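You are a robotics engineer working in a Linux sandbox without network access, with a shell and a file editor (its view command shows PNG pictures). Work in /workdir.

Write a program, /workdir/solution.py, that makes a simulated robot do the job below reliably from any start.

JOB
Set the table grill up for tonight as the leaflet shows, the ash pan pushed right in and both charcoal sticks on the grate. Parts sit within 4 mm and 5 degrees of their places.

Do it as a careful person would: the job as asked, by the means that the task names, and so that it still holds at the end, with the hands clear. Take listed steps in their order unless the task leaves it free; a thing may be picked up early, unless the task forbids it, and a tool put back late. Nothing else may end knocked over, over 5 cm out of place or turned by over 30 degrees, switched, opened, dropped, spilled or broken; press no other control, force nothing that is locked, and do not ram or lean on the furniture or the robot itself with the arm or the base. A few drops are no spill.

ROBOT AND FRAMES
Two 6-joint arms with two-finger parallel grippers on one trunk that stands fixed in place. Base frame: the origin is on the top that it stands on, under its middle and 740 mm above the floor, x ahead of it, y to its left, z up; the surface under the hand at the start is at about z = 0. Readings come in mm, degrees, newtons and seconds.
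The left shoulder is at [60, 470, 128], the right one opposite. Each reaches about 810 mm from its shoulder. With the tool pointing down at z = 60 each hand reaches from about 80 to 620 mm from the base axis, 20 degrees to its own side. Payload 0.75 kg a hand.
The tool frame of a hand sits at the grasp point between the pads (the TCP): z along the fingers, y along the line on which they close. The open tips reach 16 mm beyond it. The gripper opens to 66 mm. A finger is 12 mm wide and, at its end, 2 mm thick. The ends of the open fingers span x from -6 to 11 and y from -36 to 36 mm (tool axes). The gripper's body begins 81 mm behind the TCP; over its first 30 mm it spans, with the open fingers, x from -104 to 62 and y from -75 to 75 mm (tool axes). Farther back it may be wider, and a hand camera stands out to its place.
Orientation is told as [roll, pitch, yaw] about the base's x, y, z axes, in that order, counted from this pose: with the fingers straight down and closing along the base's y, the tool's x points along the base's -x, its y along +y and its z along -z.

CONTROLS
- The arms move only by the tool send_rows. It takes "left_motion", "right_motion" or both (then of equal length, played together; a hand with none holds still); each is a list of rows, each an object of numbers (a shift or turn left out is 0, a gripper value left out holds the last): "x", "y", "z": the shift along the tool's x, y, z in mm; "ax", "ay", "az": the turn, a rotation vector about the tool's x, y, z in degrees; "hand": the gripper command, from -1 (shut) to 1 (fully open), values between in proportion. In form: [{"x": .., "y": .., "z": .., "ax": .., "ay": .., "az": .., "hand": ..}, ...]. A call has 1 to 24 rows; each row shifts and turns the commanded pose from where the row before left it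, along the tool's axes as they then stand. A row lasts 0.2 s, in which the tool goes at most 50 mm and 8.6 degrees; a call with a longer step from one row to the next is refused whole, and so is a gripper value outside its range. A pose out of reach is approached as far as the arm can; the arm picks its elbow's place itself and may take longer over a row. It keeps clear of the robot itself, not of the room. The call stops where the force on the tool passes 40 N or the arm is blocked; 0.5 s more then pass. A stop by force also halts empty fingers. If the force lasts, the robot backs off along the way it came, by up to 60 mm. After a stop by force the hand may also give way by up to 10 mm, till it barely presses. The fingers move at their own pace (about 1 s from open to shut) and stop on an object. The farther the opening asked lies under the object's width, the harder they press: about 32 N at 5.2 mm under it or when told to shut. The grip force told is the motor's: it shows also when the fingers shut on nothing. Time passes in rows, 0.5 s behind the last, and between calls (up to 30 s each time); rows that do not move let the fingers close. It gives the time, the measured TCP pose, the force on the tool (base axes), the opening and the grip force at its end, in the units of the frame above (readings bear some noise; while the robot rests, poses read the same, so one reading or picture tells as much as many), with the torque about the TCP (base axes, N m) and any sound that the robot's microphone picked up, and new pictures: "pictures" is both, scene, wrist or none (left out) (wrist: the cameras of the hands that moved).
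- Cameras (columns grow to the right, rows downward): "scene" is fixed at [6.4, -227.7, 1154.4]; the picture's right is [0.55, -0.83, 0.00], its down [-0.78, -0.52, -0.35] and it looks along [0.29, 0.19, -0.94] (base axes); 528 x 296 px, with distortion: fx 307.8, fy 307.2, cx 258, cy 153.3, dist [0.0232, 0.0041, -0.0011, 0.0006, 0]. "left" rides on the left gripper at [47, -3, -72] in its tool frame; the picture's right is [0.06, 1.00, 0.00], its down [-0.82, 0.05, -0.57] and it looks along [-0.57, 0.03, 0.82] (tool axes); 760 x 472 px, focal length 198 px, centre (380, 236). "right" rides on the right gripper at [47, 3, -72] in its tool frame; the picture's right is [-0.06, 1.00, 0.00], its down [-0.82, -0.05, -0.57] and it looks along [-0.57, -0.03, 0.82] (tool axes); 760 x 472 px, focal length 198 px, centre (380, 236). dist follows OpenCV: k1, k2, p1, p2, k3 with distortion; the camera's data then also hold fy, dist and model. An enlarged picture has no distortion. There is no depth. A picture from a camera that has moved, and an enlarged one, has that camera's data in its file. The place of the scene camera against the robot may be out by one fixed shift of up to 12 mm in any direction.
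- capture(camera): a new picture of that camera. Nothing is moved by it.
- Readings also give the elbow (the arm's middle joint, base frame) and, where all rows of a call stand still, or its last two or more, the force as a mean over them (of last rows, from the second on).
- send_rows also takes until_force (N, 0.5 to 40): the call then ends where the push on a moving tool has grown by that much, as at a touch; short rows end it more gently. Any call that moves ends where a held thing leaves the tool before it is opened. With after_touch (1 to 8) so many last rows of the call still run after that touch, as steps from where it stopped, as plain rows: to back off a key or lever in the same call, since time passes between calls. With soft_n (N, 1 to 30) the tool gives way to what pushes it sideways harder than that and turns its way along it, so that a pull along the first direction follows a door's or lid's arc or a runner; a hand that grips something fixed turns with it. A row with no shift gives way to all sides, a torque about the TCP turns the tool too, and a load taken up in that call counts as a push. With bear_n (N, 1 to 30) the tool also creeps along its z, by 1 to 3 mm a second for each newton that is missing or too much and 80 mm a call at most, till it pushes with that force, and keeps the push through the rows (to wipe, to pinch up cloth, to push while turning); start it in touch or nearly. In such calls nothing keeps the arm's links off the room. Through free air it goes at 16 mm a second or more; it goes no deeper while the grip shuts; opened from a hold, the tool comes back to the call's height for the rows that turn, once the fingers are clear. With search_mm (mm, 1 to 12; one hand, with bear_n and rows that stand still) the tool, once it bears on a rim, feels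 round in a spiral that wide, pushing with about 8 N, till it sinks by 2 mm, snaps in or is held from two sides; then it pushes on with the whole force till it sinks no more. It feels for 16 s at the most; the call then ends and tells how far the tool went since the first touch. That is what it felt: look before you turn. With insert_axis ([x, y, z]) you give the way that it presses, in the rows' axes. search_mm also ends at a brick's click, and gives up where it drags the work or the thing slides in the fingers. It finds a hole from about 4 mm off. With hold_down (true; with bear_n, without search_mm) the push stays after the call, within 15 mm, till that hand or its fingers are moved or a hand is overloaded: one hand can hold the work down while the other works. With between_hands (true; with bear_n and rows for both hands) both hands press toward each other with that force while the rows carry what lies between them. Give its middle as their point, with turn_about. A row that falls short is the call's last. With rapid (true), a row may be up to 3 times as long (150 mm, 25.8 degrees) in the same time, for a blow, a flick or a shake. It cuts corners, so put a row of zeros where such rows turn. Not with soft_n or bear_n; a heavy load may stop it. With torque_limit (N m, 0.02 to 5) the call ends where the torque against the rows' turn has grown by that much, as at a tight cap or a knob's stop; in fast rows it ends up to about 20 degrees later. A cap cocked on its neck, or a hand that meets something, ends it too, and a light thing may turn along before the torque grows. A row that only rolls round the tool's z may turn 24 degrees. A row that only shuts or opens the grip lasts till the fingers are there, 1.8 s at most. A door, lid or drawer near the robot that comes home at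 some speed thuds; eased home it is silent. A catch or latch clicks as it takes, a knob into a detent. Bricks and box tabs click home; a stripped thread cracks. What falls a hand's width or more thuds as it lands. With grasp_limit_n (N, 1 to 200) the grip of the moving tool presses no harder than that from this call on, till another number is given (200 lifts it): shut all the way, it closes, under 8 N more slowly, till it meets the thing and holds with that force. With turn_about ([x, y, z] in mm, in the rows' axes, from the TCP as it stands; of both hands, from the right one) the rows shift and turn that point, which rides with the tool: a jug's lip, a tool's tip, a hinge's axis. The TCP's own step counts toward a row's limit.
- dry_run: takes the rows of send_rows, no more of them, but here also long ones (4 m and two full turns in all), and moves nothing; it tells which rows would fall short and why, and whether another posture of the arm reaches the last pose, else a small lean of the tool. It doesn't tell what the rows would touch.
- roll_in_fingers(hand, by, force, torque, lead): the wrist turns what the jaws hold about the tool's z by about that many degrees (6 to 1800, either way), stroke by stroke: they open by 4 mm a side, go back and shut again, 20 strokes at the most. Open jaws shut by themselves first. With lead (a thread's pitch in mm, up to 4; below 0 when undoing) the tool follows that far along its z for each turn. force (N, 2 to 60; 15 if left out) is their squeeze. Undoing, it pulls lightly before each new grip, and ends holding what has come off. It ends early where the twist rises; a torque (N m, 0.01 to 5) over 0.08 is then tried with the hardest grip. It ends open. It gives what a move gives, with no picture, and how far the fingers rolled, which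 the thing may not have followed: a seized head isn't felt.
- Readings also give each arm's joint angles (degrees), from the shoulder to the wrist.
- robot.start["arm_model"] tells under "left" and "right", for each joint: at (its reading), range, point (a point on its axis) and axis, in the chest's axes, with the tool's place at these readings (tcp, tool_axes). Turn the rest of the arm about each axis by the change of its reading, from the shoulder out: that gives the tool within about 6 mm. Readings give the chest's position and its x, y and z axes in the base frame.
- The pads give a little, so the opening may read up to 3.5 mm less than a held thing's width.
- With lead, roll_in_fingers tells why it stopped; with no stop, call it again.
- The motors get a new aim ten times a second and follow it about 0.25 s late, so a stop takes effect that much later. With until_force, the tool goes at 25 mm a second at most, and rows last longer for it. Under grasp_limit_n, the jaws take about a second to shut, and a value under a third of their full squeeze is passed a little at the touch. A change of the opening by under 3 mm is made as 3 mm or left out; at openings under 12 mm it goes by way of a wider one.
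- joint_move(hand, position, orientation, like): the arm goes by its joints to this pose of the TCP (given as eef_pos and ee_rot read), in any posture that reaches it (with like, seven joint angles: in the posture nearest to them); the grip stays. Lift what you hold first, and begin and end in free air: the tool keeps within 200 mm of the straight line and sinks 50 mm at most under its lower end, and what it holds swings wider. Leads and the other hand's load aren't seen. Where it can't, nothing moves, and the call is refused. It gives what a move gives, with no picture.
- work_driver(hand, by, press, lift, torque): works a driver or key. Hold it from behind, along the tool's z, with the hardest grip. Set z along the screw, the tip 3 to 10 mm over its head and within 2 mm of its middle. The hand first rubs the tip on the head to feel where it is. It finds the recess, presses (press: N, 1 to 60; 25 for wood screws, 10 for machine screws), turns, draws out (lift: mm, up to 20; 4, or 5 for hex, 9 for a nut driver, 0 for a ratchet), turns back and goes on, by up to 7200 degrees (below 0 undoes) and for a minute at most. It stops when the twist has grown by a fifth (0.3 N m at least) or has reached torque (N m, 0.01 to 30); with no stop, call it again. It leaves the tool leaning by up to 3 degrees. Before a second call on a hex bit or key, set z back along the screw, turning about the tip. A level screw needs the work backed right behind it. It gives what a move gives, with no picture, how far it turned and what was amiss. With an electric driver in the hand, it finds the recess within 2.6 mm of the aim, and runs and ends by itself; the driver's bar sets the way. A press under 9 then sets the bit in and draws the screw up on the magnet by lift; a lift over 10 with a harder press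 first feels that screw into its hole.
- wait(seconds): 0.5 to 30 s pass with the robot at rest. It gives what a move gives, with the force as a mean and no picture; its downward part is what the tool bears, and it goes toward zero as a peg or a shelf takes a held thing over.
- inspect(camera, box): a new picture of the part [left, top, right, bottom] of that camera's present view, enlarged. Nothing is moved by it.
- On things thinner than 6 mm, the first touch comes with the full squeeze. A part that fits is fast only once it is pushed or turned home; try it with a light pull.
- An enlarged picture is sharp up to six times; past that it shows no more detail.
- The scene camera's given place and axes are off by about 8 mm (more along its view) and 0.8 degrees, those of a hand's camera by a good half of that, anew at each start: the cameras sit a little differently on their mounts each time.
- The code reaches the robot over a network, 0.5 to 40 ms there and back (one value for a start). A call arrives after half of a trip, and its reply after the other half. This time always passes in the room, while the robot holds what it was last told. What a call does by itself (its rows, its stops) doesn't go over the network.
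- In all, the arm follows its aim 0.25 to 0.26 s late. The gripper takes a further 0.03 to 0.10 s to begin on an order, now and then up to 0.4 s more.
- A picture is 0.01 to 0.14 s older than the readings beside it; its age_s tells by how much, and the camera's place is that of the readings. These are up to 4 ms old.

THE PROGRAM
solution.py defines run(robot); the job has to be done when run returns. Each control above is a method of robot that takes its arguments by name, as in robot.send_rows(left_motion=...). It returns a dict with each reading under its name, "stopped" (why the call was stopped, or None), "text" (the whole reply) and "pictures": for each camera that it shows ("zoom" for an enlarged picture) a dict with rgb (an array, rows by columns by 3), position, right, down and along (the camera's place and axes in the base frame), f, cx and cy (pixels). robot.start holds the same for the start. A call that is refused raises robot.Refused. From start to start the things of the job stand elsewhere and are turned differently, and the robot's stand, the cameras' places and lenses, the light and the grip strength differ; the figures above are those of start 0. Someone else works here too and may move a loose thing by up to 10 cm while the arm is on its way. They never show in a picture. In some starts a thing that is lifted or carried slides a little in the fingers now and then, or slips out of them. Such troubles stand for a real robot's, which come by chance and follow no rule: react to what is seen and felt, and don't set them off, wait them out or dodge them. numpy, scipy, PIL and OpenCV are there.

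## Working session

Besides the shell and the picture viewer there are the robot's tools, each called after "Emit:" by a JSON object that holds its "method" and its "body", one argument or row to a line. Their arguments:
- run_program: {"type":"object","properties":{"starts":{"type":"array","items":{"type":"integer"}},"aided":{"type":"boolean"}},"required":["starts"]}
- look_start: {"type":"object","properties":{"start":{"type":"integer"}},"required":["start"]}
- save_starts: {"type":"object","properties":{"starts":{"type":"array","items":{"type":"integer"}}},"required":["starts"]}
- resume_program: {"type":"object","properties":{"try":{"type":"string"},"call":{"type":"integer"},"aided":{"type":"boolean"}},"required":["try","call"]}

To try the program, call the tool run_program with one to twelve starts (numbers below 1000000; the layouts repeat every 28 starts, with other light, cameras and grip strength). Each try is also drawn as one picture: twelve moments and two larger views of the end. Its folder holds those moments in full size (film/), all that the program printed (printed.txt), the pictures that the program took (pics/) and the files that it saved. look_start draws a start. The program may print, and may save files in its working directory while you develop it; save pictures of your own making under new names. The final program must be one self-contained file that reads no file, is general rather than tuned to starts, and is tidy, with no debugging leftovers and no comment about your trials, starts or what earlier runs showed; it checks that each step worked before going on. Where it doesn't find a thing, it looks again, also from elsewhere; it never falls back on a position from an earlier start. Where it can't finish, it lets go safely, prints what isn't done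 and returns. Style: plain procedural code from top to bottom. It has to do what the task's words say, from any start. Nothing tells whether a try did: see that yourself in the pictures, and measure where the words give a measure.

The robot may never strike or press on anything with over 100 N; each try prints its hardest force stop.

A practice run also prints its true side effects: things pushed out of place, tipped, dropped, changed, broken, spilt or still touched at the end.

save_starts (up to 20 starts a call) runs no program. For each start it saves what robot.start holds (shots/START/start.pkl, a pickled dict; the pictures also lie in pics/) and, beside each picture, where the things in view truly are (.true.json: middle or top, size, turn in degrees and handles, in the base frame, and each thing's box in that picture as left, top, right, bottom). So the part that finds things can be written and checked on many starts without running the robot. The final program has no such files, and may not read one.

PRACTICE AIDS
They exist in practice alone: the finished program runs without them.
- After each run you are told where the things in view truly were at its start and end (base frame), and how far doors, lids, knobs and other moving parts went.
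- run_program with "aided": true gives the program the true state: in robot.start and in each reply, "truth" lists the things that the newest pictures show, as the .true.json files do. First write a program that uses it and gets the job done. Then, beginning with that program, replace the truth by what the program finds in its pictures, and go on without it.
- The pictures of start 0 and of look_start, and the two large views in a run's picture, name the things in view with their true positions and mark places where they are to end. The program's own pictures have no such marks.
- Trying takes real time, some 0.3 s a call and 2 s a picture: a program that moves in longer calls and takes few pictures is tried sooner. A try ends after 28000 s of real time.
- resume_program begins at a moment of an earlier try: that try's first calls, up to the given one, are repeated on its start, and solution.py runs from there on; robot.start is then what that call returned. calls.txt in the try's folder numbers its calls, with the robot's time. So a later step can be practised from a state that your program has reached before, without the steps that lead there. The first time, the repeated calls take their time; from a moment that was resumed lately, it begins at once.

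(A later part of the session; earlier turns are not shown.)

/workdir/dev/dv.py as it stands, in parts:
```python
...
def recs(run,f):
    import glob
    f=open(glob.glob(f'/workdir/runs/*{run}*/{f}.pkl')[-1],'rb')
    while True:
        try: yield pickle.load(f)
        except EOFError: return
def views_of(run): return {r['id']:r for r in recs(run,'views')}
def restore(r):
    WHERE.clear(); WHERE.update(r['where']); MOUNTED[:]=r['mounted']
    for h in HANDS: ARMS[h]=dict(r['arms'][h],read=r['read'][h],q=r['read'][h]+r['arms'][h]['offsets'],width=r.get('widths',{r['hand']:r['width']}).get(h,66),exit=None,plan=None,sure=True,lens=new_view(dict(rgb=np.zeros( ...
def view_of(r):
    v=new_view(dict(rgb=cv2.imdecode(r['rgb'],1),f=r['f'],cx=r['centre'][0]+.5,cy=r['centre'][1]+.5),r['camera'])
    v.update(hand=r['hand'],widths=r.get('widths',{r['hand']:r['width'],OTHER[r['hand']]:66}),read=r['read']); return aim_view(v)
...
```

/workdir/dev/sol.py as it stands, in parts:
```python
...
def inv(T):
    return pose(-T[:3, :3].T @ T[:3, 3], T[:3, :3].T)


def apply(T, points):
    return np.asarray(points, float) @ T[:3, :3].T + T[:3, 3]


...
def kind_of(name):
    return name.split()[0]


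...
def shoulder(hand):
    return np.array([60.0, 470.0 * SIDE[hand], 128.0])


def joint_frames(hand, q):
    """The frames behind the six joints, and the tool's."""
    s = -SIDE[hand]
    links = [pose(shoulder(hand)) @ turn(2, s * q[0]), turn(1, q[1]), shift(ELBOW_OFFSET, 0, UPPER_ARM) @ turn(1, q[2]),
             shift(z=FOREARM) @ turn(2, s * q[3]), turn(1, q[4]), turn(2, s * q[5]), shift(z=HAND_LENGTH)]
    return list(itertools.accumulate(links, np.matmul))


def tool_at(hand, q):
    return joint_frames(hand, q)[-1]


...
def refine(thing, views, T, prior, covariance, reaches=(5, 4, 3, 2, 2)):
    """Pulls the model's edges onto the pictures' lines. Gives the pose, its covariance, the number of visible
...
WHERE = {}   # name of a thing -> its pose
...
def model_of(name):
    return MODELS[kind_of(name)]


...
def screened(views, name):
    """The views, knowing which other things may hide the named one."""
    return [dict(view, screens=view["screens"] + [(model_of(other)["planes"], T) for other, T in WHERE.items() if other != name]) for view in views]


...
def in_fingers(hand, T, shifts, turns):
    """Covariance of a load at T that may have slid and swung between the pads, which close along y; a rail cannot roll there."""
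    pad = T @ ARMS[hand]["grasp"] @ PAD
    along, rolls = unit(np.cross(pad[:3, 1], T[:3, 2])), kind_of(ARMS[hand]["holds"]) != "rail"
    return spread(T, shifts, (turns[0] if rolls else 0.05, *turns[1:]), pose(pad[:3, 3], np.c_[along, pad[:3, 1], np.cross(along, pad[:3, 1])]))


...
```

```bash
cd /workdir/dev; export OMP_NUM_THREADS=1 OPENBLAS_NUM_THREADS=1; cat > z5.py <<'EOF'
from y3 import *
np.set_printoptions(precision=2,suppress=True,linewidth=200)
run=sys.argv[1]; a,b=int(sys.argv[2]),int(sys.argv[3])
V=views_of(run)
for d in recs(run,'drives'):
    if a<=d['call']<=b:
        v=[r for r in V.values() if r['call']<=d['call']][-1]; B=v['where']['body']; off=v['arms'][d['hand']]['offsets']
        P=lambda q:(inv(B)@tool_at(d['hand'],q+off))[:3,3]
        print(d['call'],'F' if d['free'] else '-',d['q'].round(0),'dq',d['q']-d['start'],'err',d['read']-d['q'],'lead',d['lead'][:3],'xyz',(P(d['read'])-P(d['q'])).round(1))
EOF
python3 z5.py 032_start187 398 462
```

```text
398 F [  62.   43.   41.  -28.   95. -100.] dq [-0.33 -0.34  1.52 -0.34 -0.92  0.44] err [ 0.2   0.31 -1.55  0.14  0.93 -0.42] lead [-0.18 -2.65  0.05] xyz [-2.4  1.3  4.8]
399 F [  62.   43.   41.  -28.   95. -100.] dq [-0.2  -0.31  1.55 -0.14 -0.93  0.42] err [-0.    0.2  -1.47  0.11  0.61 -0.24] lead [-0.29 -2.8   0.24] xyz [-0.2  1.6  5.6]
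400 F [  62.   43.   41.  -28.   95. -100.] dq [ 0.   -0.2   1.47 -0.11 -0.61  0.24] err [-0.    0.14 -1.33  0.11  0.56 -0.13] lead [-0.09 -2.9   0.42] xyz [-0.3  1.3  5.5]
401 F [  62.   43.   41.  -28.   95. -100.] dq [ 0.   -0.14  1.33 -0.11 -0.56  0.13] err [-0.    0.11 -1.32  0.12  0.55 -0.14] lead [-0.09 -2.97  0.6 ] xyz [-0.3  1.4  5.7]
402 F [ 62.  42.  43. -28.  93. -99.] dq [ 0.01 -0.46  3.33 -0.02 -2.23  1.2 ] err [-0.02 -0.11 -0.86  0.23  0.28  0.03] lead [-0.09 -3.01  0.57] xyz [-0.4  1.2  5.3]
403 F [ 62.  42.  43. -28.  93. -99.] dq [ 0.02  0.11  0.86 -0.23 -0.28 -0.03] err [-0.01  0.65 -0.86  0.03  0.32 -0.25] lead [-0.09 -0.34  0.61] xyz [ 0.2  1.4 -1.9]
404 F [ 62.  42.  45. -28.  91. -98.] dq [ 0.02 -0.87  3.72 -0.1  -2.36  1.34] err [-0.02  0.   -1.23  0.15  0.54 -0.14] lead [-0.09 -2.97  0.56] xyz [-0.1  1.5  6.3]
405 F [ 62.  42.  45. -28.  91. -98.] dq [ 0.02 -0.    1.23 -0.15 -0.54  0.14] err [-0.   -0.03 -1.2   0.11  0.55 -0.23] lead [-0.09 -1.72  0.6 ] xyz [-0.1  1.4  6.5]
406 F [ 62.  42.  45. -28.  91. -98.] dq [ 0.    0.03  1.2  -0.11 -0.55  0.23] err [-0.03 -0.04 -1.44  0.2   0.65 -0.06] lead [-0.09 -1.72  0.6 ] xyz [-0.2  1.7  7.7]
409 F [  62.   42.   42.  -28.   94. -100.] dq [-0.08 -0.13 -2.22 -0.04  2.41 -1.91] err [-0.05  0.2  -3.19  0.16  1.55 -0.7 ] lead [-0.29 -2.96 -0.96] xyz [ 0.1  2.2 14.6]
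412 F [  62.   42.   42.  -28.   94. -100.] dq [-0.07 -0.09  3.23  0.02 -1.63  0.63] err [-0.    0.   -1.8   0.07  0.93  0.09] lead [-0.27 -3.02  0.54] xyz [-0.2  1.1  9.3]
413 F [  62.   42.   42.  -28.   94. -100.] dq [ 0.   -0.    1.8  -0.07 -0.93 -0.09] err [-0.05 -0.01 -1.3  -0.04  0.47 -0.52] lead [-0.08 -1.74  0.6 ] xyz [0.7 1.3 7.1]
414 F [  62.   42.   42.  -28.   94. -100.] dq [ 0.05  0.01  1.3   0.04 -0.47  0.52] err [-0.04 -0.01 -1.28 -0.03  0.46 -0.04] lead [-0.08 -1.74  0.6 ] xyz [0.6 1.3 6.9]
415 F [  62.   42.   42.  -28.   94. -100.] dq [ 0.04  0.01  1.28  0.03 -0.46  0.04] err [-0.04  0.01 -1.28 -0.04  0.48 -0.03] lead [-0.08 -1.74  0.6 ] xyz [0.6 1.3 6.8]
416 F [ 62.  42.  44. -28.  92. -99.] dq [ 0.02 -0.37  3.23  0.05 -2.17  1.12] err [-0.03 -0.32 -0.41  0.23  0.08  0.3 ] lead [-0.08 -3.01  0.57] xyz [-0.3  0.6  5. ]
417 F [ 62.  42.  46. -28.  90. -98.] dq [ 0.06  0.2   3.19 -0.23 -2.06  0.71] err [-0.06  0.76 -1.19 -0.01  0.66 -0.02] lead [-0.08 -0.46  0.57] xyz [ 0.8  1.1 -1.1]
420 F [ 62.  42.  46. -28.  91. -98.] dq [ 0.16 -0.44  0.38 -0.1  -0.36 -0.07] err [ 0.01  0.45 -1.3   0.14  0.74 -0.41] lead [ 0.11 -2.91  0.62] xyz [-0.4  1.3  2.3]
421 F [ 62.  42.  46. -28.  91. -98.] dq [-0.01 -0.45  1.3  -0.14 -0.74  0.41] err [ 0.02  0.06 -1.24 -0.28  0.72  0.12] lead [-0.08 -3.11  0.6 ] xyz [0.7 0.9 6.5]
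422 F [ 62.  42.  46. -28.  91. -98.] dq [-0.02 -0.06  1.24  0.28 -0.72 -0.12] err [ 0.05  0.03 -0.53  0.22  0.21 -0.07] lead [-0.08 -1.86  0.6 ] xyz [-1.1  1.   2.2]
423 F [ 62.  42.  46. -28.  91. -98.] dq [-0.05 -0.03  0.53 -0.22 -0.21  0.07] err [-0.05  0.03 -0.53  0.2   0.15  0.02] lead [-0.27 -1.86  0.61] xyz [-0.   0.9  2.2]
424 - [ 62.  42.  49. -28.  88. -96.] dq [ 0.06 -0.1   3.32 -0.26 -2.51  1.34] err [-0.02 -0.4  -0.31 -0.22 -0.08  0.44] lead [-0.07 -1.86  0.57] xyz [1. 1. 6.]
425 - [ 62.  42.  49. -28.  88. -96.] dq [ 0.02  0.4   0.31  0.22  0.08 -0.44] err [-0.04 -0.18 -0.68 -0.24  0.49  0.12] lead [-0.07 -0.58  0.56] xyz [1.1 0.1 5.8]
426 - [ 62.  42.  49. -28.  88. -96.] dq [ 0.04  0.18  0.68  0.24 -0.49 -0.12] err [-0.02  0.21 -0.71 -0.12  0.68 -0.25] lead [-0.07 -0.58  0.55] xyz [ 0.6 -0.3  1.9]
429 F [ 62.  42.  46. -29.  90. -97.] dq [ 0.35 -0.28 -1.74 -0.15  1.6  -0.66] err [-0.07  0.38 -2.88  0.05  1.7  -0.63] lead [ 0.1  -3.12 -0.9 ] xyz [ 0.7  1.9 11.5]
432 F [ 62.  42.  46. -28.  90. -98.] dq [-0.1  -0.32  2.86  0.33 -1.75  0.34] err [-0.07 -0.3  -1.68  0.25  0.84 -0.18] lead [-0.24 -3.22  0.48] xyz [ 0.1  1.5 11.5]
433 F [ 62.  42.  46. -28.  90. -98.] dq [ 0.07  0.3   1.68 -0.25 -0.84  0.18] err [-0.08  0.58 -0.9   0.09  0.27  0.04] lead [ 0.12 -0.58  0.58] xyz [ 0.7  1.6 -0.9]
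434 F [ 62.  42.  46. -28.  90. -98.] dq [ 0.08 -0.58  0.9  -0.09 -0.27 -0.04] err [-0.08  0.02 -0.63  0.07  0.1  -0.32] lead [ 0.16 -3.12  0.61] xyz [0.7 1.2 3.1]
435 F [ 62.  42.  46. -28.  90. -98.] dq [ 0.08 -0.02  0.63 -0.07 -0.1   0.32] err [-0.07 -0.04 -0.57 -0.02  0.02 -0.26] lead [ 0.2  -1.95  0.61] xyz [0.9 1.3 3.5]
436 - [ 62.  42.  49. -28.  88. -96.] dq [ 0.08 -0.01  3.33 -0.04 -2.37  1.62] err [-0.06 -0.59 -0.73  0.02 -0.    0.16] lead [ 0.01 -1.95  0.57] xyz [0.7 2.  9.7]
437 - [ 62.  42.  49. -28.  88. -96.] dq [ 0.06  0.59  0.73 -0.02  0.   -0.16] err [ 0.09 -0.46 -0.83 -0.39  0.27  0.19] lead [ 0.24 -0.77  0.56] xyz [0.5 1.6 9.7]
438 - [ 62.  42.  49. -28.  88. -96.] dq [-0.09  0.46  0.83  0.39 -0.27 -0.19] err [ 0.09 -0.19 -1.33 -0.4   0.68 -0.1 ] lead [-0.22 -0.77  0.54] xyz [0.6 1.7 9.6]
441 F [ 62.  42.  46. -29.  90. -98.] dq [-0.06  0.12 -1.01  0.02  1.38 -1.26] err [ 0.05  0.33 -1.51  0.01  0.74 -0.12] lead [-0.22 -0.76 -0.82] xyz [-0.3  1.9  4.8]
444 F [ 62.  42.  46. -29.  90. -97.] dq [-0.04 -0.47  1.78 -0.01 -0.94  0.23] err [ 0.03 -0.1  -0.96  0.    0.52  0.1 ] lead [-0.  -3.1  0.5] xyz [-0.2  0.9  6.1]
445 F [ 62.  42.  46. -29.  90. -97.] dq [-0.03  0.1   0.96 -0.   -0.52 -0.1 ] err [ 0.06 -0.1  -0.25 -0.02  0.03 -0.03] lead [-0.   -0.92  0.61] xyz [-0.4  0.7  2.4]
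446 F [ 62.  42.  46. -29.  90. -97.] dq [-0.06  0.1   0.25  0.02 -0.03  0.03] err [ 0.05  0.24 -0.31 -0.01  0.21 -0.01] lead [-0.25 -0.87  0.62] xyz [-0.4  0.4 -0.7]
447 F [ 62.  42.  46. -29.  90. -97.] dq [-0.05 -0.24  0.31  0.01 -0.21  0.01] err [ 0.05 -0.23 -0.55 -0.02  0.34 -0.  ] lead [-0.02 -3.04  0.62] xyz [-0.4  0.4  5.2]
448 - [ 62.  42.  49. -29.  88. -96.] dq [-0.04  0.2   3.29 -0.05 -2.68  1.37] err [ 0.16 -0.21 -0.62 -0.26  0.35  0.22] lead [-0.02 -0.98  0.57] xyz [-0.7  1.   5.8]
449 - [ 62.  42.  49. -29.  88. -96.] dq [-0.16  0.21  0.62  0.26 -0.35 -0.22] err [ 0.16 -0.24 -0.6  -0.25  0.28  0.22] lead [-0.27 -0.98  0.56] xyz [-0.7  1.2  5.9]
450 - [ 62.  42.  49. -29.  88. -96.] dq [-0.16  0.24  0.6   0.25 -0.28 -0.22] err [ 0.16  0.09 -1.2  -0.26  0.76  0.01] lead [-0.27 -0.98  0.55] xyz [-0.6  1.4  5.9]
453 F [ 63.  41.  49. -31.  89. -96.] dq [ 0.6  -0.75  0.6  -1.99  0.64  0.17] err [ 0.21 -0.18 -0.52  0.21  0.76 -0.07] lead [ 0.23 -2.9   0.54] xyz [-2.7 -0.6  4. ]
456 F [ 63.  41.  49. -31.  89. -96.] dq [-0.31 -0.04  1.04 -0.2  -1.21  0.08] err [ 0.09  0.02 -0.6  -0.18  0.39  0.03] lead [-0.27 -1.9   0.61] xyz [-0.3  0.6  3.3]
457 F [ 63.  41.  49. -31.  89. -96.] dq [-0.09 -0.02  0.6   0.18 -0.39 -0.03] err [-0.07 -0.03 -0.44  0.06  0.12 -0.01] lead [-0.31 -1.9   0.61] xyz [0.5 0.7 2.5]
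458 F [ 63.  41.  49. -31.  89. -96.] dq [ 0.07  0.03  0.44 -0.06 -0.12  0.01] err [ 0.19 -0.02 -0.44  0.03  0.01 -0.08] lead [ 0.17 -1.9   0.62] xyz [-1.8  1.8  2.5]
459 F [ 63.  41.  49. -31.  89. -96.] dq [-0.19  0.02  0.44 -0.03 -0.01  0.08] err [-0.07  0.01 -0.28  0.06  0.02 -0.05] lead [-0.28 -1.9   0.62] xyz [0.6 0.6 1.3]
460 - [ 63.  41.  52. -31.  87. -94.] dq [ 0.08  0.08  2.79 -0.16 -2.21  1.46] err [ 0.18 -0.15 -0.76 -0.64  0.34  0.2 ] lead [ 0.08 -0.96  0.58] xyz [0.3 1.5 6.7]
461 - [ 63.  41.  52. -31.  87. -94.] dq [-0.18  0.15  0.76  0.64 -0.34 -0.2 ] err [ 0.17 -0.42 -0.27 -0.63 -0.04  0.35] lead [-0.25 -0.96  0.56] xyz [0.3 1.3 6.7]
462 - [ 63.  41.  52. -31.  87. -94.] dq [-0.17  0.42  0.27  0.63  0.04 -0.35] err [ 0.15 -0.44 -0.25 -0.59 -0.05  0.3 ] lead [-0.24 -0.96  0.56] xyz [0.3 1.2 6.7]
```

```bash
cd /workdir/dev; export OMP_NUM_THREADS=1 OPENBLAS_NUM_THREADS=1; sed -i "s/print(d\['call'\],/print(d['call'],d['hand'][0],d['rows'],/; s/P=lambda q:/P=lambda q:/" z5.py; python3 z5.py 032_start187 335 398 | cut -c1-190; echo; python3 z5.py 032_start187 512 560 | cut -c1-190; cat ../src/40_room.py | sed -n 60,140p
```

```text
338 r 55 F [  57.   24.   69.  -16.   86. -101.] dq [  44.8   -25.69   27.18  -31.43    7.78 -197.02] err [ 0.    0.29 -1.    0.12  0.92 -0.1 ] lead [-0.16 -0.36 -0.97] xyz [-0.2  0.6  2.6]
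340 l 22 F [26. 30. 57. 56. 89. 84.] dq [ 35.28  58.23 -40.04  54.92 -22.72  94.  ] err [-0.05  0.12 -0.42 -0.44  0.16  0.01] lead [ 0.16 -0.36 -0.97] xyz [ 0.7  1.2 -0.1]
342 r 1 F [  55.   25.   67.  -13.   87. -104.] dq [-1.83  0.54 -0.76  3.37  0.12 -2.81] err [-0.07  0.1  -0.69 -0.04  0.49  0.02] lead [-0.16 -0.45 -0.85] xyz [0.9 0.5 2.8]
343 r 1 F [  55.   25.   67.  -13.   87. -104.] dq [ 0.07 -0.1   0.69  0.04 -0.49 -0.02] err [ 0.07 -0.22 -0.12  0.18  0.17 -0.1 ] lead [ 0.16 -2.2   0.06] xyz [-1.2 -0.   2.4]
344 r 1 F [  55.   25.   67.  -13.   87. -104.] dq [-0.07  0.22  0.12 -0.18 -0.17  0.1 ] err [ 0.11 -0.07 -0.13  0.16  0.19  0.14] lead [-0.13 -0.5   0.12] xyz [-1.5  0.2  1.2]
345 r 1 F [  55.   25.   67.  -13.   87. -104.] dq [-0.11  0.07  0.13 -0.16 -0.19 -0.14] err [ 0.1  -0.06 -0.06  0.15  0.16  0.09] lead [-0.18 -1.28  0.19] xyz [-1.4 -0.   0.6]
346 r 6 F [  55.   25.   70.  -13.   83. -103.] dq [-0.09  0.32  3.47 -0.26 -3.72  0.84] err [ 0.07  0.09 -0.5   0.    0.33 -0.11] lead [-0.05 -0.47  0.2 ] xyz [-0.4  1.   1.8]
349 r 1 F [  55.   25.   70.  -13.   83. -103.] dq [-0.1  -0.16  0.56  0.05 -0.43  0.1 ] err [-0.02  0.15 -0.12 -0.01 -0.03  0.19] lead [-0.23 -2.09  0.31] xyz [ 0.4  0.6 -0.6]
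350 r 1 F [  55.   25.   70.  -13.   83. -103.] dq [ 0.02 -0.15  0.12  0.01  0.03 -0.19] err [-0.03  0.12 -0.08  0.13  0.31 -0.42] lead [-0.05 -2.17  0.37] xyz [-0.3 -0.7 -0.8]
351 r 1 F [  55.   25.   70.  -13.   83. -103.] dq [ 0.03 -0.12  0.08 -0.13 -0.31  0.42] err [-0.03  0.09 -0.08  0.01  0.22  0.08] lead [-0.05 -2.23  0.41] xyz [ 0.1 -0.5 -0.4]
352 r 1 F [  55.   25.   70.  -13.   83. -103.] dq [ 0.03 -0.09  0.08 -0.01 -0.22 -0.08] err [-0.01  0.07 -0.21  0.03  0.13 -0.03] lead [-0.05 -2.28 -0.12] xyz [0.1 0.4 0.5]
353 r 4 - [  55.   26.   72.  -13.   81. -102.] dq [ 0.02  0.27  2.34 -0.13 -2.53  0.67] err [ 0.03 -0.44 -0.46  0.02  0.27 -0.24] lead [-0.05 -0.49  0.42] xyz [-0.1  0.9  6.2]
354 r 2 - [  55.   26.   72.  -13.   81. -102.] dq [-0.03  0.44  0.46 -0.02 -0.27  0.24] err [ 0.07 -0.47 -0.41 -0.07  0.22 -0.26] lead [-0.05 -0.49  0.42] xyz [-0.2  0.9  6.3]
355 r 2 - [  55.   26.   72.  -13.   81. -102.] dq [-0.07  0.47  0.41  0.07 -0.22  0.26] err [ 0.08 -0.46 -0.42 -0.07  0.21 -0.26] lead [-0.22 -0.49  0.41] xyz [-0.2  1.   6.3]
358 r 2 F [  55.   25.   70.  -11.   84. -104.] dq [-0.8   0.14 -2.11  2.04  2.66 -1.42] err [ 0.17  0.2  -0.62  0.13  0.38  0.1 ] lead [-0.22 -0.49 -0.72] xyz [-1.5  1.7  1.4]
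361 r 1 F [  55.   25.   69.  -11.   84. -104.] dq [-0.18 -0.08  0.46 -0.09 -0.18 -0.14] err [-0.02  0.1  -0.45  0.08  0.18 -0.01] lead [-0.27 -1.43  0.38] xyz [0.2 1.1 1.5]
362 r 1 F [  55.   25.   69.  -11.   84. -104.] dq [ 0.02 -0.1   0.45 -0.08 -0.18  0.01] err [-0.02  0.05 -0.25  0.07  0.18 -0.04] lead [-0.06 -2.31  0.57] xyz [0.1 0.3 0.9]
363 r 4 - [  55.   26.   72.  -11.   82. -103.] dq [ 0.03  0.28  2.42 -0.15 -2.61  0.59] err [-0.01  0.18 -0.71  0.12  0.51 -0.28] lead [-0.06 -0.55  0.59] xyz [0.1 1.1 2.1]
366 r 1 - [  54.   26.   71.  -11.   82. -104.] dq [ 0.  0. -0.  0.  0. -0.] err [ 0.01  0.01 -0.06  0.04  0.14 -0.  ] lead [-0.06 -1.31  0.07] xyz [-0.2 -0.2  0.2]
368 r 5 F [  55.   25.   67.  -11.   86. -104.] dq [ 0.28 -0.55 -3.39  0.1   3.92 -0.57] err [ 0.11  0.18 -0.79 -0.1   0.5   0.19] lead [ 0.13 -2.11 -0.59] xyz [-0.3  1.4  2.7]
369 r 3 F [  55.   25.   64.  -11.   90. -105.] dq [ 0.17 -0.39 -3.15  0.14  3.61 -0.79] err [ 0.22  0.26 -0.96 -0.13  0.58  0.39] lead [ 0.1  -2.16 -0.5 ] xyz [-1.   1.8  2.9]
373 l 22 F [ -9. -28.  97.   1. 111. -10.] dq [-34.96 -58.6   40.68 -54.89  22.41 -93.91] err [-0.03  0.27 -0.2   0.24  0.05  0.25] lead [-0.15 -0.66 -0.01] xyz [ 1.3 -0.   0.1]
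376 r 38 F [ -4.   6. 119.  38.  57.  78.] dq [-59.07 -19.68  56.53  49.04 -33.83 182.75] err [ 0.33 -0.64  0.04 -0.57  0.13  0.97] lead [ 0.13 -0.26 -0.67] xyz [-1.4  0.5  3. ]
378 r 5 F [ -3.  10. 120.  41.  52.  75.] dq [ 0.89  4.8   1.2   3.21 -4.88 -4.33] err [ 0.2  -0.81  0.38 -0.54 -0.1   0.85] lead [ 0.04 -0.15  0.19] xyz [-1.8 -0.6  2.7]
380 r 1 F [ -2.  10. 120.  41.  52.  75.] dq [-0.1   0.81 -0.57  0.6   0.23 -0.68] err [ 0.1  -0.45  0.01 -0.38  0.27  0.66] lead [-0.18 -0.04 -0.66] xyz [-0.9 -0.   2.4]
381 r 1 F [ -2.  10. 120.  41.  52.  75.] dq [-0.1   0.45 -0.01  0.38 -0.27 -0.66] err [ 0.1  -0.38 -0.01 -0.17  0.19  0.39] lead [-0.23  0.16 -0.29] xyz [-0.6  0.4  2.3]
382 r 3 F [ -2.  11. 121.  42.  51.  74.] dq [ 0.39  1.46  0.44  1.09 -1.63 -1.29] err [ 0.06 -0.06  0.02 -0.43  0.12  0.58] lead [-0.02  0.33  0.08] xyz [-0.8 -0.6 -0.2]
383 r 3 F [ -2.  13. 121.  43.  49.  73.] dq [ 0.33  1.57  0.34  1.6  -1.7  -1.94] err [ 0.11  0.06 -0.15 -0.47  0.11  0.65] lead [-0.04  0.32  0.08] xyz [-0.2 -0.1 -0.3]
384 r 3 F [ -1.  14. 121.  44.  48.  71.] dq [ 0.27  1.5   0.43  1.72 -1.65 -2.08] err [ 0.09  0.04 -0.07 -0.42  0.12  0.47] lead [-0.07  0.28  0.13] xyz [-0.6 -0.2 -0.4]
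386 r 1 F [ -1.  14. 121.  45.  48.  71.] dq [-0.   -0.07 -0.1   0.47  0.04 -0.42] err [ 0.02  0.08 -0.11  0.06  0.08 -0.13] lead [-0.19 -0.66 -0.63] xyz [0.2 0.5 0. ]
388 r 3 - [ -1.  13. 120.  43.  49.  73.] dq [-0.   -1.38 -0.45 -1.18  1.35  1.71] err [ 0.   -0.74  0.23 -0.59 -0.3   0.59] lead [-0.19 -1.72 -0.64] xyz [ 0.5 -1.5  2.9]
389 r 6 F [ -1.   7. 118.  39.  56.  80.] dq [-0.   -4.83 -3.06 -3.87  6.77  6.38] err [-0.03 -0.65  0.31 -0.33 -0.43  0.42] lead [-0.19 -1.66 -0.71] xyz [ 0.4 -1.4  2.1]
394 r 48 F [  62.   42.   41.  -28.   94. -100.] dq [  63.57   36.13  -76.35  -66.68   38.61 -180.36] err [ 0.14  0.84 -2.46  0.24  1.55 -0.62] lead [-0.04 -2.53 -0.06] xyz [-2.   1.6  4.2]
396 l 19 F [   2.   -1.   97.   56.   84. -117.] dq [  10.72   26.68   -0.12   55.34  -27.03 -107.46] err [ 0.1   0.32 -0.1  -0.37 -0.15 -0.24] lead [ 0.16 -0.17 -0.43] xyz [ 1.2  0.5 -2.6]
398 r 1 F [  62.   43.   41.  -28.   95. -100.] dq [-0.33 -0.34  1.52 -0.34 -0.92  0.44] err [ 0.2   0.31 -1.55  0.14  0.93 -0.42] lead [-0.18 -2.65  0.05] xyz [-2.4  1.3  4.8]

513 r 1 - [ 63.  40.  52. -32.  86. -94.] dq [-0.  0.  0. -0. -0.  0.] err [-0.02  0.   -0.14  0.05 -0.03 -0.1 ] lead [-0.12 -1.86  0.04] xyz [0.1 0.5 0.6]
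515 r 5 F [ 64.  40.  48. -32.  90. -95.] dq [ 0.68 -0.34 -3.49  0.12  3.58 -1.55] err [ 0.02  0.19 -1.79 -0.11  0.78 -0.14] lead [ 0.06 -2.69 -0.68] xyz [0.3 2.3 8. ]
516 r 2 F [ 65.  40.  44. -32.  94. -97.] dq [ 0.67 -0.04 -2.6   0.07  3.13 -1.62] err [-0.23  0.   -1.84  0.18  0.59 -0.41] lead [ 0.06 -1.88 -0.58] xyz [1.7 1.7 9.5]
520 l 19 F [ -9. -28.  97.   1. 111. -10.] dq [-10.81 -27.19   0.04 -55.34  27.08 107.57] err [-0.39  0.23  0.13  0.04 -0.27 -0.27] lead [-0.15 -0.68 -0.4 ] xyz [ 0.8  1.8 -1.4]
523 r 29 F [ 25.  46.  47. -28.  98. -66.] dq [-39.29   5.27   4.64   4.24   4.06  31.64] err [-0.01 -0.38 -0.02 -0.41 -0.42  0.1 ] lead [-0.21 -0.96 -0.51] xyz [2.1 0.2 4.1]
525 r 5 F [ 24.  46.  51. -28.  93. -64.] dq [-0.81  1.23  4.3   0.39 -4.35  1.79] err [-0.   -0.55  0.66 -0.   -0.61  0.42] lead [-0.21 -0.84  0.39] xyz [0.1 0.1 1.7]
527 r 4 F [ 24.  47.  53. -28.  91. -63.] dq [-0.44  0.74  1.53 -0.02 -1.95  0.55] err [-0.09 -0.23  0.22  0.05 -0.27  0.14] lead [-0.21 -0.71  0.27] xyz [ 0.6 -0.4  0.9]
528 r 5 F [ 24.  48.  55. -28.  89. -62.] dq [-0.35  1.12  1.04 -0.1  -1.57  0.35] err [-0.05 -0.46  0.44  0.1  -0.35  0.04] lead [-0.18 -0.64  0.2 ] xyz [-0.  -0.2  1.8]
531 r 3 - [ 24.  47.  55. -28.  89. -64.] dq [ 0.   -0.56 -0.9   0.04  1.27 -0.72] err [ 0.03 -0.85  0.32 -0.04 -0.66  0.53] lead [-0.01 -3.04 -0.65] xyz [1.3 1.5 6.1]
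532 r 5 F [ 24.  45.  49. -28.  96. -67.] dq [-0.03 -0.86 -5.81  0.01  6.91 -4.09] err [ 0.01 -0.79  0.72  0.09 -0.8   0.71] lead [-0.01 -3.03 -0.7 ] xyz [0.3 0.6 3.3]
535 r 43 F [ 78.  23.  87. -24.  90. -53.] dq [ 54.53 -21.3   37.42   4.4   -5.01  13.05] err [ 0.06  0.06 -0.07 -0.04 -0.21  0.02] lead [-0.16 -0.43 -0.88] xyz [-0.5  1.1 -0.3]
537 r 8 F [ 78.  26.  91. -24.  83. -50.] dq [-0.1   3.6   3.86 -0.18 -6.43  3.1 ] err [ 0.14  0.14 -0.08 -0.1  -0.08 -0.04] lead [-0.01 -0.45 -0.01] xyz [-0.8  0.7 -0.6]
538 r 3 - [ 78.  27.  92. -24.  82. -50.] dq [-0.14  0.76  0.71 -0.01 -1.3   0.7 ] err [ 0.08 -0.19 -0.29 -0.09  0.33 -0.14] lead [-0.18 -0.49  0.02] xyz [-0.3  0.9  2.9]
539 r 1 - [ 78.  27.  91. -24.  82. -50.] dq [0. 0. 0. 0. 0. 0.] err [ 0.06 -0.05  0.1  -0.15 -0.11  0.06] lead [-0.01 -1.23 -0.34] xyz [0.1 0.  0. ]
541 r 5 F [ 79.  26.  89. -24.  86. -51.] dq [ 0.63 -1.32 -2.4   0.44  3.59 -1.11] err [ 0.06 -0.32  0.15 -0.1  -0.32  0.32] lead [ 0.16 -2.04 -0.78] xyz [-0.3  0.7  1.5]
542 r 3 F [ 79.  25.  86. -24.  89. -52.] dq [ 0.56 -0.73 -2.9   0.43  4.   -1.43] err [-0.06 -0.22  0.14  0.   -0.35 -0.13] lead [ 0.14 -1.95 -0.84] xyz [0.3 0.6 0.6]
545 r 38 F [-10. -28.  97.   2. 113. -10.] dq [-89.16 -52.53  10.68  25.08  24.02  42.06] err [ 0.1  -0.36  0.25 -0.15 -0.2  -0.04] lead [-0.16 -0.65  0.03] xyz [-0.9 -0.3 -0. ]
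547 l 41 F [ 81.  30.  74. -21.  54.  46.] dq [ 90.3   58.   -22.64 -22.04 -57.43  56.15] err [-0.18 -0.07 -0.11  0.47  0.27 -0.44] lead [-0.15 -0.37 -0.87] xyz [0.3 0.9 0.6]
549 l 4 F [ 80.  33.  74. -22.  51.  46.] dq [-0.17  3.3   0.24 -1.84 -3.13  1.27] err [-0.22 -0.12  0.01  0.6   0.12 -0.38] lead [-0.09 -0.36  0.02] xyz [0.4 1.1 0.4]
551 l 1 F [ 80.  33.  74. -23.  51.  47.] dq [ 0.4   0.27 -0.38 -0.79  0.42  0.47] err [-0.26 -0.01  0.07  0.56 -0.03 -0.29] lead [ 0.16 -0.33 -0.83] xyz [ 0.7  1.2 -0.9]
552 l 1 F [ 80.  33.  74. -23.  51.  47.] dq [ 0.26  0.01 -0.07 -0.56  0.03  0.29] err [ 0.04 -0.01 -0.19 -0.14  0.07 -0.19] lead [ 0.29 -1.22 -0.43] xyz [ 0.4 -0.6  1.3]
553 l 4 F [ 80.  35.  74. -23.  50.  47.] dq [-0.32  1.53  0.31 -0.4  -1.75  0.68] err [-0.08 -0.06  0.06  0.12  0.03  0.13] lead [-0.03 -0.33  0.02] xyz [0.3 0.7 0.1]
554 l 4 F [ 80.  36.  74. -24.  48.  48.] dq [-0.23  1.68  0.09 -0.53 -1.7   0.55] err [ 0.02 -0.2   0.38 -0.3  -0.18  0.33] lead [-0.01 -0.32 -0.43] xyz [-0.1  0.9  0.2]
557 l 3 - [ 80.  36.  74. -23.  49.  47.] dq [ 0.   -0.73 -0.73  0.53  1.32 -0.81] err [ 0.03 -0.15  0.22  0.07 -0.09 -0.17] lead [ 0.13 -2.43 -0.94] xyz [-0.8  0.2  0.1]
558 l 6 F [ 80.  33.  70. -21.  56.  44.] dq [-0.03 -2.53 -4.45  2.04  6.44 -3.27] err [ 0.06  0.03  0.18 -0.01 -0.1  -0.04] lead [ 0.13 -2.42 -0.96] xyz [-0.7 -0.  -1.4]
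560 l 18 F [ 58.  29.  54. -18.  74.  38.] dq [-21.82  -3.95 -15.91   3.6   18.36  -5.71] err [-0.19  0.09  0.09  0.32 -0.09 -0.1 ] lead [-0.07 -2.36 -0.08] xyz [ 0.5  0.6 -1.7]
def around(hand):
    """Everything that an arm must keep clear of."""
    return obstacles(WHERE, [ARMS[hand]["holds"]]) + arm_shells(OTHER[hand])


def clearance(shells, others, enough=60):
    return min([enough] + [gap(first, A, second, B, enough) for first, A in shells for second, B in others])


def wall_gap(shells):
    """How far shells keep from where walls may stand: behind the leaflet, and at the table's right end."""
    points = np.vstack([apply(T, first["points"]) for first, T in shells])
    x, y = WHERE["leaflet"][:2, 3] if "leaflet" in WHERE else (565, 600)
    return min(x + 95 - points[:, 0].max(), points[:, 1].min() - min(y - 1180, -610), 790 - points[:, 1].max())


def height_of(shells):
    return min(apply(T, first["points"])[:, 2].min() for first, T in shells)


def room_for(hand, q, width, others, load=None, enough=60):
    """The least gap between the arm in posture q, with its load (model, grasp), and everything else.
    The lowest 50 mm over the table count as taken, since a thing may have been moved there."""
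    T, links = tool_at(hand, q), link_shells(hand, q)
    moving = hand_shells(T, width) + ([(load[0], T @ inv(load[1]))] if load else [])
    return min(clearance(moving, others + links[:1], enough), clearance(links[1:], others, enough),
               wall_gap(moving + links) + 10, max(height_of(moving) - 50, 0.3 * height_of(moving)))


def joint_path(start, end, pace=1.0):
    """Postures from start to end, one for each row, easing in and out."""
    count = int(np.ceil(np.abs((end - start) / (3.2, 3.2, 4.5, 6, 6, 7)).max() / pace)) + 1
    times = np.cumsum([0.4] + [1] * (count - 1) + [0.6, 0.25])
    return list(start + np.outer(times / times[-1], end - start))


def line_path(hand, start, end, step=12.0):
    """Postures along the straight line between two tool poses, or None if it leaves the reach."""
    whole = step_between(start, end)
    count = int(np.ceil(max(np.linalg.norm(whole[:3]) / step, np.linalg.norm(whole[3:]) / 4, 1)))
    path = [posture(hand, nudge(start, whole * (k + 1) / count)) for k in range(count)]
    return None if any(q is None for q in path) or np.abs(np.diff(path + path[-1:], axis=0)).max() > 40 else path


def route(hand, start, goal, width, others, load=None, margin=22):
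    """Corner postures of a free way between two postures."""
    ends = [(tool_at(hand, q), room_for(hand, q, width, others, load, margin)) for q in (start, goal)]
    lowest = lowest_with(ARMS[hand]["holds"]) + (0, 0, 6, 0, 0, 0)

    def free(a, b):
        path = joint_path(a, b, 0.7)
        for k in RNG.permutation(len(path)):
            T = tool_at(hand, path[k])
            needed = min([margin] + [room - 2.5 + 0.2 * np.linalg.norm((T - end)[:2, 3]) for end, room in ends])
            if room_for(hand, path[k], width, others, load, margin) < needed:
                return False
        return True

    def raised(q, by, inward):
        T = tool_at(hand, q)
        q = posture(hand, shift(*(unit(shoulder(hand) - T[:3, 3])[:2] * inward), by) @ T)
        return q if q is not None and q[2] > lowest[2] else None

    if free(start, goal):
        return [goal]
    lifts = [(by, inward) for by in (30, 70, 110, 150, 200, 250) for inward in (0, 40, 90, 150)]
    sides = [[q] + [up for lift in lifts for up in [raised(q, *lift)] if up is not None and free(q, up)] for q in (start, goal)]
    pairs = sorted(itertools.product(*sides), key=lambda pair: tool_at(hand, pair[0])[2, 3] + tool_at(hand, pair[1])[2, 3])
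    for a, b in pairs[1:]:
        if free(a, b):
            return [q for q in (a, b) if q is not start and q is not goal] + [goal]
    for _ in range(60):
        a, b = (side[RNG.integers(len(side))] for side in sides)
        between = np.clip((a + b) / 2 + RNG.normal(size=6) * (15, 12, 12, 10, 15, 40) - (0, 20, 0, 0, 0, 0), lowest, HIGHEST)
        if free(a, between) and free(between, b):
            return [a, between, b, goal]
    if margin > 12:
        return route(hand, start, goal, width, others, load, 12)
    raise Unreachable(f"no free way for the {hand} arm")
```

```bash
cd /workdir/dev; export OMP_NUM_THREADS=1 OPENBLAS_NUM_THREADS=1; cat > z6.py <<'EOF'
from y3 import *
np.set_printoptions(precision=1,suppress=True,linewidth=200)
run=sys.argv[1]; hand=sys.argv[2]
rad=lambda h,q:np.linalg.norm(joint_frames(h,q)[3][:3,3]-shoulder(h))
last=0
for d in recs(run,'drives'):
    if d['hand'][0]==hand and d['free'] and d['rows']>7:
        h=d['hand']; print(d['call'],d['rows'],d['holds'],d['q'].round(0),'err',d['read']-d['q'],'rad %.1f'%(rad(h,d['read'])-rad(h,d['q'])),'vs command %.1f'%(rad(h,d['read'])-rad(h,d['q']+d['lead'])))
EOF
python3 z6.py 032_start187 r; grep -n joint_move ../runs/032_start187/calls.txt | cut -d: -f2 | tr '\n' ';'; grep -E "STOP" ../runs/032_start187/log.txt | cut -c1-60
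```

```text
6 19 None [ -9. -28.  97.   0. 111.  -9.] err [-0.1  0.1 -0.1 -0.1  0.1 -0.2] rad 0.5 vs command 0.5
18 9 None [  3. -12.  73.  -4. 118. -14.] err [-0.1 -0.  -0.1 -0.1 -0.1 -0. ] rad 0.2 vs command -2.1
20 15 None [ 30.  27.  25. -11. 117. -22.] err [ 0.  -0.3  0.5 -0.  -0.2 -0. ] rad -0.3 vs command -0.8
23 20 None [  73.  -13.   74.   -0.  116. -140.] err [ 0.2 -0.1 -0.1 -0.2  0.1  0.2] rad 0.4 vs command 0.4
25 14 None [  48.   20.   35.    2.  108. -117.] err [-0.1  0.3 -1.1 -0.1  0.7 -0.3] rad 1.1 vs command 0.3
28 21 None [ -9. -28.  97.   0. 111.  -9.] err [-0.3  0.3 -0.4  0.1 -0.  -0.6] rad 1.4 vs command 1.4
40 22 None [ 49.  27.  31.   3. 116. -10.] err [-0.  -0.5  0.8 -0.1 -0.3 -0.4] rad -0.8 vs command -1.5
43 25 None [  47.  -12.   93.    6.   68. -164.] err [-0.1 -0.1  0.3  0.1  0.  -0.3] rad -0.9 vs command -1.0
46 48 None [ 39.  -6.  86.  17.  75. 146.] err [-0.1 -0.  -0.   0.1  0.3 -0.3] rad 0.0 vs command -2.9
49 26 None [ -9. -28.  97.   0. 111.  -9.] err [-0.4  0.1 -0.1  0.1 -0.1 -0.3] rad 0.2 vs command 0.0
50 20 None [ 45.  -1. 119.   2.  64. -10.] err [-0.  -0.1  0.2 -0.   0.  -0. ] rad -0.7 vs command -0.7
62 17 stick 1 [ 59.  -3. 123.   1.  62. -21.] err [-0.1 -0.1 -0.   0.2  0.3 -0.4] rad 0.1 vs command -0.2
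64 8 stick 1 [ 59.   2. 127.   1.  53. -21.] err [-0.1  0.   0.   0.   0.1 -0.3] rad -0.1 vs command -0.2
72 25 None [ 21. -13. 133.   2.  62.  18.] err [-0.3  0.1 -0.1  0.1  0.2 -0.4] rad 0.4 vs command 0.3
84 13 None [-10. -28.  97.   2. 113. -10.] err [ 0.   0.1 -0.2 -0.  -0.1  0. ] rad 0.6 vs command -2.5
96 10 None [ -5.  -6.  69.   0. 115.  14.] err [ 0.3 -0.1  0.4 -0.2 -0.2 -0.1] rad -1.0 vs command -3.1
98 15 None [ 33.   6.  63. -11.  97.  10.] err [ 0.1  0.2 -0.1 -0.   0.1 -0.1] rad 0.3 vs command -1.8
100 15 None [ 71. -18.  79.   1. 120. -44.] err [-0.   0.   0.2 -0.1 -0.3 -0. ] rad -0.5 vs command -0.5
102 12 None [53. -4. 76.  2. 89. 14.] err [-0.1  0.4 -0.7  0.3  0.5 -0.3] rad 2.0 vs command -0.5
104 23 None [-10. -28.  97.   2. 113. -10.] err [-0.2  0.1 -0.2 -0.   0.1 -0.5] rad 0.7 vs command 0.5
106 10 None [ 10. -21. 127.   2.  76.  -0.] err [ 0.  -0.4  0.  -0.1  0.2  0.4] rad -0.2 vs command -0.2
108 9 None [ 28. -25. 144.  -9.  67.  28.] err [ 0.3 -0.3  0.  -0.1  0.1  0.3] rad -0.2 vs command -0.1
120 31 pan [  0. -13. 135.   3.  60. -99.] err [ 0.   0.1  0.2 -0.2 -0.3  0.2] rad -1.1 vs command -1.3
122 8 pan [  -0.   -7.  139.    3.   49. -100.] err [ 0.1  0.   0.1 -0.5 -0.2  0.2] rad -0.4 vs command -0.7
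129 9 None [ -17.   -8.  131.   21.   69. -125.] err [ 0.1 -0.  -0.1 -0.2 -0.1  0.2] rad 0.5 vs command -3.5
143 19 None [-10. -28.  97.   2. 113. -10.] err [-0.1 -0.1 -0.2 -0.  -0.  -0.3] rad 0.6 vs command -2.7
156 10 None [ -9.  -8.  71.   2. 116. -35.] err [ 0.2 -0.  -0.1  0.   0.1  0.2] rad 0.2 vs command -2.0
158 13 None [ 14.  22.  38.  10. 107. -45.] err [-0.2  0.3 -1.   0.1  0.6 -0.1] rad 1.2 vs command 0.2
160 19 None [ 63. -15.  78.   5. 117. -42.] err [ 0.1 -0.2  0.1 -0.2 -0.1  0.3] rad -0.4 vs command -0.4
162 16 None [ 57.  24.  33.  -6. 109. -34.] err [-0.1  0.4 -0.9  0.2  0.5 -0.2] rad 0.9 vs command 0.1
164 24 None [-10. -28.  97.   2. 113. -10.] err [-0.2 -0.  -0.1  0.2  0.1 -0.1] rad 0.5 vs command 0.4
166 10 None [ 11. -19. 125.   3.  77. -21.] err [ 0.2  0.2 -0.3 -0.1  0.3  0.3] rad 1.1 vs command 1.1
168 19 None [ -19.   -7.  129.   21.   70. -127.] err [ 0.3  0.  -0.  -0.2 -0.2  0.4] rad 0.2 vs command 0.6
180 30 pan [ 29.  -7. 136.  23.  39. -57.] err [ 0.2 -0.1  0.3  0.   0.2  0.2] rad -1.4 vs command -0.8
203 20 None [-10. -28.  97.   2. 113. -10.] err [ 0.1  0.  -0.1 -0.   0.2  0. ] rad 0.4 vs command -2.4
229 41 None [81. 30. 73. -4. 71. 30.] err [ 0.  -0.1  0.2  0.  -0.  -0.2] rad -0.6 vs command -0.7
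241 31 grate [ 49.  29.  57.   5.  87. -20.] err [-0.   0.3 -0.4 -0.   0.4  0.2] rad 0.7 vs command -1.6
261 35 None [ 59.  -4. 122.   2.  63. -20.] err [ 0.1 -0.  -0.3 -0.1  0.4 -0.1] rad 1.4 vs command -2.0
273 33 stick 1 [ 56.  34.  50.   2.  98. -13.] err [-0.1 -0.  -0.1 -0.1 -0.1 -0.3] rad 0.2 vs command -1.4
290 41 None [-19.  28.  78.  12.  75. -87.] err [-0.  -0.3  0.3 -0.2  0.1  0. ] rad -1.0 vs command -3.0
303 43 stick 2 [ 44.  35.  49.   6.  89. -26.] err [ 0.   0.3 -0.4  0.1  0.2  0.2] rad 0.6 vs command -0.9
324 38 None [12. 46. 49. 15. 75. 95.] err [-0.1 -0.4  0.5  0.  -0.2  0.2] rad -0.9 vs command -1.9
338 55 rail 1 [  57.   24.   69.  -16.   86. -101.] err [ 0.   0.3 -1.   0.1  0.9 -0.1] rad 2.5 vs command 0.1
376 38 None [ -4.   6. 119.  38.  57.  78.] err [ 0.3 -0.6  0.  -0.6  0.1  1. ] rad -0.2 vs command -3.0
394 48 rail 2 [  62.   42.   41.  -28.   94. -100.] err [ 0.1  0.8 -2.5  0.2  1.5 -0.6] rad 3.2 vs command 3.2
523 29 None [ 25.  46.  47. -28.  98. -66.] err [-0.  -0.4 -0.  -0.4 -0.4  0.1] rad 0.0 vs command -0.8
535 43 guard [ 78.  23.  87. -24.  90. -53.] err [ 0.1  0.1 -0.1 -0.  -0.2  0. ] rad 0.2 vs command -2.6
537 8 guard [ 78.  26.  91. -24.  83. -50.] err [ 0.1  0.1 -0.1 -0.1 -0.1 -0. ] rad 0.3 vs command 0.3
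545 38 None [-10. -28.  97.   2. 113. -10.] err [ 0.1 -0.4  0.3 -0.1 -0.2 -0. ] rad -0.9 vs command -0.8
562 17 None [ 34. -54. 118.  24.  69.  64.] err [-0.2 -0.2  0.3  0.3  0.3  0.1] rad -1.3 vs command -1.4
587 17 None [-10. -28.  97.   2. 113. -10.] err [-0.1 -0.1  0.   0.1  0.  -0.1] rad -0.1 vs command -3.2
611 46 None [82. 39. 58. -8. 83. 80.] err [ 0.2  0.3 -0.5 -0.1  0.3  0.4] rad 1.1 vs command -0.7
624 38 rack [ 49.  28.  57.   4.  87. -21.] err [ 0.3 -0.1  0.5 -0.  -0.1 -0.2] rad -1.1 vs command -2.9
649 18 None [  35.   25.   31.   18.  112. -120.] err [ 0.  -1.2  1.1 -0.2 -0.5 -0.2] rad -1.1 vs command -2.0
652 20 None [-10. -28.  97.   2. 113. -10.] err [ 0.1 -0.1 -0.1 -0.   0.5 -0.1] rad 0.4 vs command 0.3
1 0.8 s joint_move;4 7.6 s joint_move;31 83.2 s joint_move;82 219.3 s joint_move;84 223.2 s joint_move;141 331.2 s joint_move;143 336.4 s joint_move;546 919.6 s joint_move;82 t219 STOP stopped in row 6 (right hand): the held thing l
141 t330 STOP stopped in row 5 (right hand): the held thing 
```

```bash
cd /workdir/dev; export OMP_NUM_THREADS=1 OPENBLAS_NUM_THREADS=1; cat > z7.py <<'EOF'
from y3 import *
import collections
S=collections.defaultdict(list)
for run in sorted(glob.glob('/workdir/runs/02[67]_*')+glob.glob('/workdir/runs/032_*')):
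    run=os.path.basename(run); F=[r for r in recs(run,'fits') if r['tag'] in('load','merged')]
    for a,b in zip(F,F[1:]):
        if a['tag']=='load' and b['tag']=='merged' and a['name']==b['name'] and b['id']==a['id']+1:
            B=a['where']['body']; P0,P1=inv(B)@a['prior'],inv(B)@a['fit']['pose']; P2=inv(b['where']['body'])@b['fit']['pose']
            th=model_of(a['name']); d=lambda A,C:np.linalg.norm(apply(A,th['points'])-apply(C,th['points']),axis=1).max()
            S[kind_of(a['name'])].append((d(P0,P1),d(P0,P2),d(P1,P2)))
for k,v in S.items():
    v=np.array(v); j=v[:,0]>2.5
    print(k,len(v),'jumps',j.sum(),'undone',(j&(v[:,1]<v[:,2])).sum(),'confirmed',(j&(v[:,1]>=v[:,2])).sum(),'size confirmed',np.sort(v[j&(v[:,1]>=v[:,2]),0])[-8:],'no jump: own->merged',np.median(v[~j,2]).round(2),'prior->merged',np.median(v[~j,1]).round(2))
EOF
python3 z7.py
```

```text
rail 228 jumps 102 undone 82 confirmed 20 size confirmed [ 8.5  8.7  9.4 11.3 11.6 12.7 12.8 13. ] no jump: own->merged 1.9 prior->merged 1.67
guard 136 jumps 27 undone 16 confirmed 11 size confirmed [ 4.1  6.4  6.6  6.7  8.2 11.5 16.9 22.8] no jump: own->merged 1.75 prior->merged 1.24
rack 110 jumps 18 undone 10 confirmed 8 size confirmed [ 3.8  4.4  5.   6.2 10.6 14.4 15.9 18.3] no jump: own->merged 1.87 prior->merged 1.68
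```

```bash
cd /workdir/dev; export OMP_NUM_THREADS=1 OPENBLAS_NUM_THREADS=1; cat > z8.py <<'EOF'
from y3 import *
import collections
S=collections.defaultdict(list)
for run in sorted(glob.glob('/workdir/runs/02[67]_*')+glob.glob('/workdir/runs/032_*')):
    run=os.path.basename(run); F=[r for r in recs(run,'fits') if r['tag'] in('load','merged')]; V=views_of(run)
    for a,b in zip(F,F[1:]):
        if a['tag']=='load' and b['tag']=='merged' and a['name']==b['name'] and b['id']==a['id']+1:
            B=a['where']['body']; P0,P1=inv(B)@a['prior'],inv(B)@a['fit']['pose']; P2=inv(b['where']['body'])@b['fit']['pose']
            th=model_of(a['name']); d=lambda A,C:np.linalg.norm(apply(A,th['points'])-apply(C,th['points']),axis=1).max()
            if d(P0,P1)>2.5:
                restore(V[a['id']]); v=view_of(V[a['id']]); WHERE.update(a['where']); T=a['prior']
                f=refine(th,screened([v],a['name']),T,T,in_fingers(a['hand'],T,(0.8,0.4,0.8),(0.5,0.7,0.5)))
                S[kind_of(a['name'])].append((d(P0,P2)>=d(P1,P2),f['match'],a['fit']['match']+.4*a['fit']['worst']-f['match']-.4*f['worst'],d(P0,P1)))
np.set_printoptions(precision=2)
for k,v in S.items():
    v=np.array(v)
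    for c in (0,1):
        w=v[v[:,0]==c]; w=w[np.argsort(w[:,2])]
        print(k,'confirmed' if c else 'undone',' '.join('%.2f+%.2f/%d'%tuple(x[1:]) for x in (w if len(w)<25 else w[-25:])))
EOF
python3 z8.py
```

```text
rail undone 0.88+0.16/7 0.80+0.16/3 0.79+0.17/2 0.84+0.17/7 0.84+0.18/3 0.81+0.18/4 0.79+0.18/4 0.81+0.18/3 0.87+0.18/4 0.79+0.18/4 0.81+0.18/3 0.83+0.19/4 0.82+0.19/6 0.77+0.19/5 0.79+0.19/4 0.74+0.20/4 0.78+0.20/4 0.81+0.21/7 0.80+0.23/4 0.79+0.23/3 0.78+0.25/6 0.79+0.25/3 0.73+0.26/5 0.77+0.26/4 0.73+0.29/2
rail confirmed 0.94+0.00/3 0.91+0.09/3 0.82+0.11/5 0.86+0.13/7 0.81+0.16/4 0.81+0.16/5 0.82+0.17/7 0.85+0.17/8 0.73+0.17/5 0.83+0.19/2 0.73+0.21/6 0.78+0.23/8 0.77+0.23/7 0.76+0.24/11 0.79+0.25/13 0.78+0.27/8 0.73+0.31/12 0.76+0.32/12 0.70+0.43/9 0.50+0.61/11
guard undone 0.83+0.09/7 0.76+0.10/6 0.80+0.10/13 0.82+0.10/4 0.85+0.11/2 0.75+0.12/5 0.81+0.12/5 0.77+0.12/2 0.82+0.12/4 0.80+0.13/2 0.76+0.14/2 0.77+0.15/5 0.78+0.18/3 0.82+0.19/4 0.74+0.25/5 0.73+0.30/4
guard confirmed 0.87+0.10/3 0.84+0.10/11 0.71+0.12/4 0.88+0.14/3 0.77+0.14/6 0.78+0.14/6 0.81+0.16/6 0.75+0.31/16 0.79+0.31/3 0.62+0.34/8 0.62+0.43/22
rack undone 0.66+0.09/2 0.57+0.17/2 0.48+0.19/8 0.39+0.23/5 0.37+0.33/8 0.45+0.35/4 0.38+0.35/11 0.42+0.35/10 0.42+0.36/11 0.38+0.38/8
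rack confirmed 0.47+0.18/5 0.47+0.22/3 0.54+0.24/4 0.46+0.28/10 0.49+0.31/14 0.31+0.33/6 0.44+0.39/18 0.40+0.52/15
```

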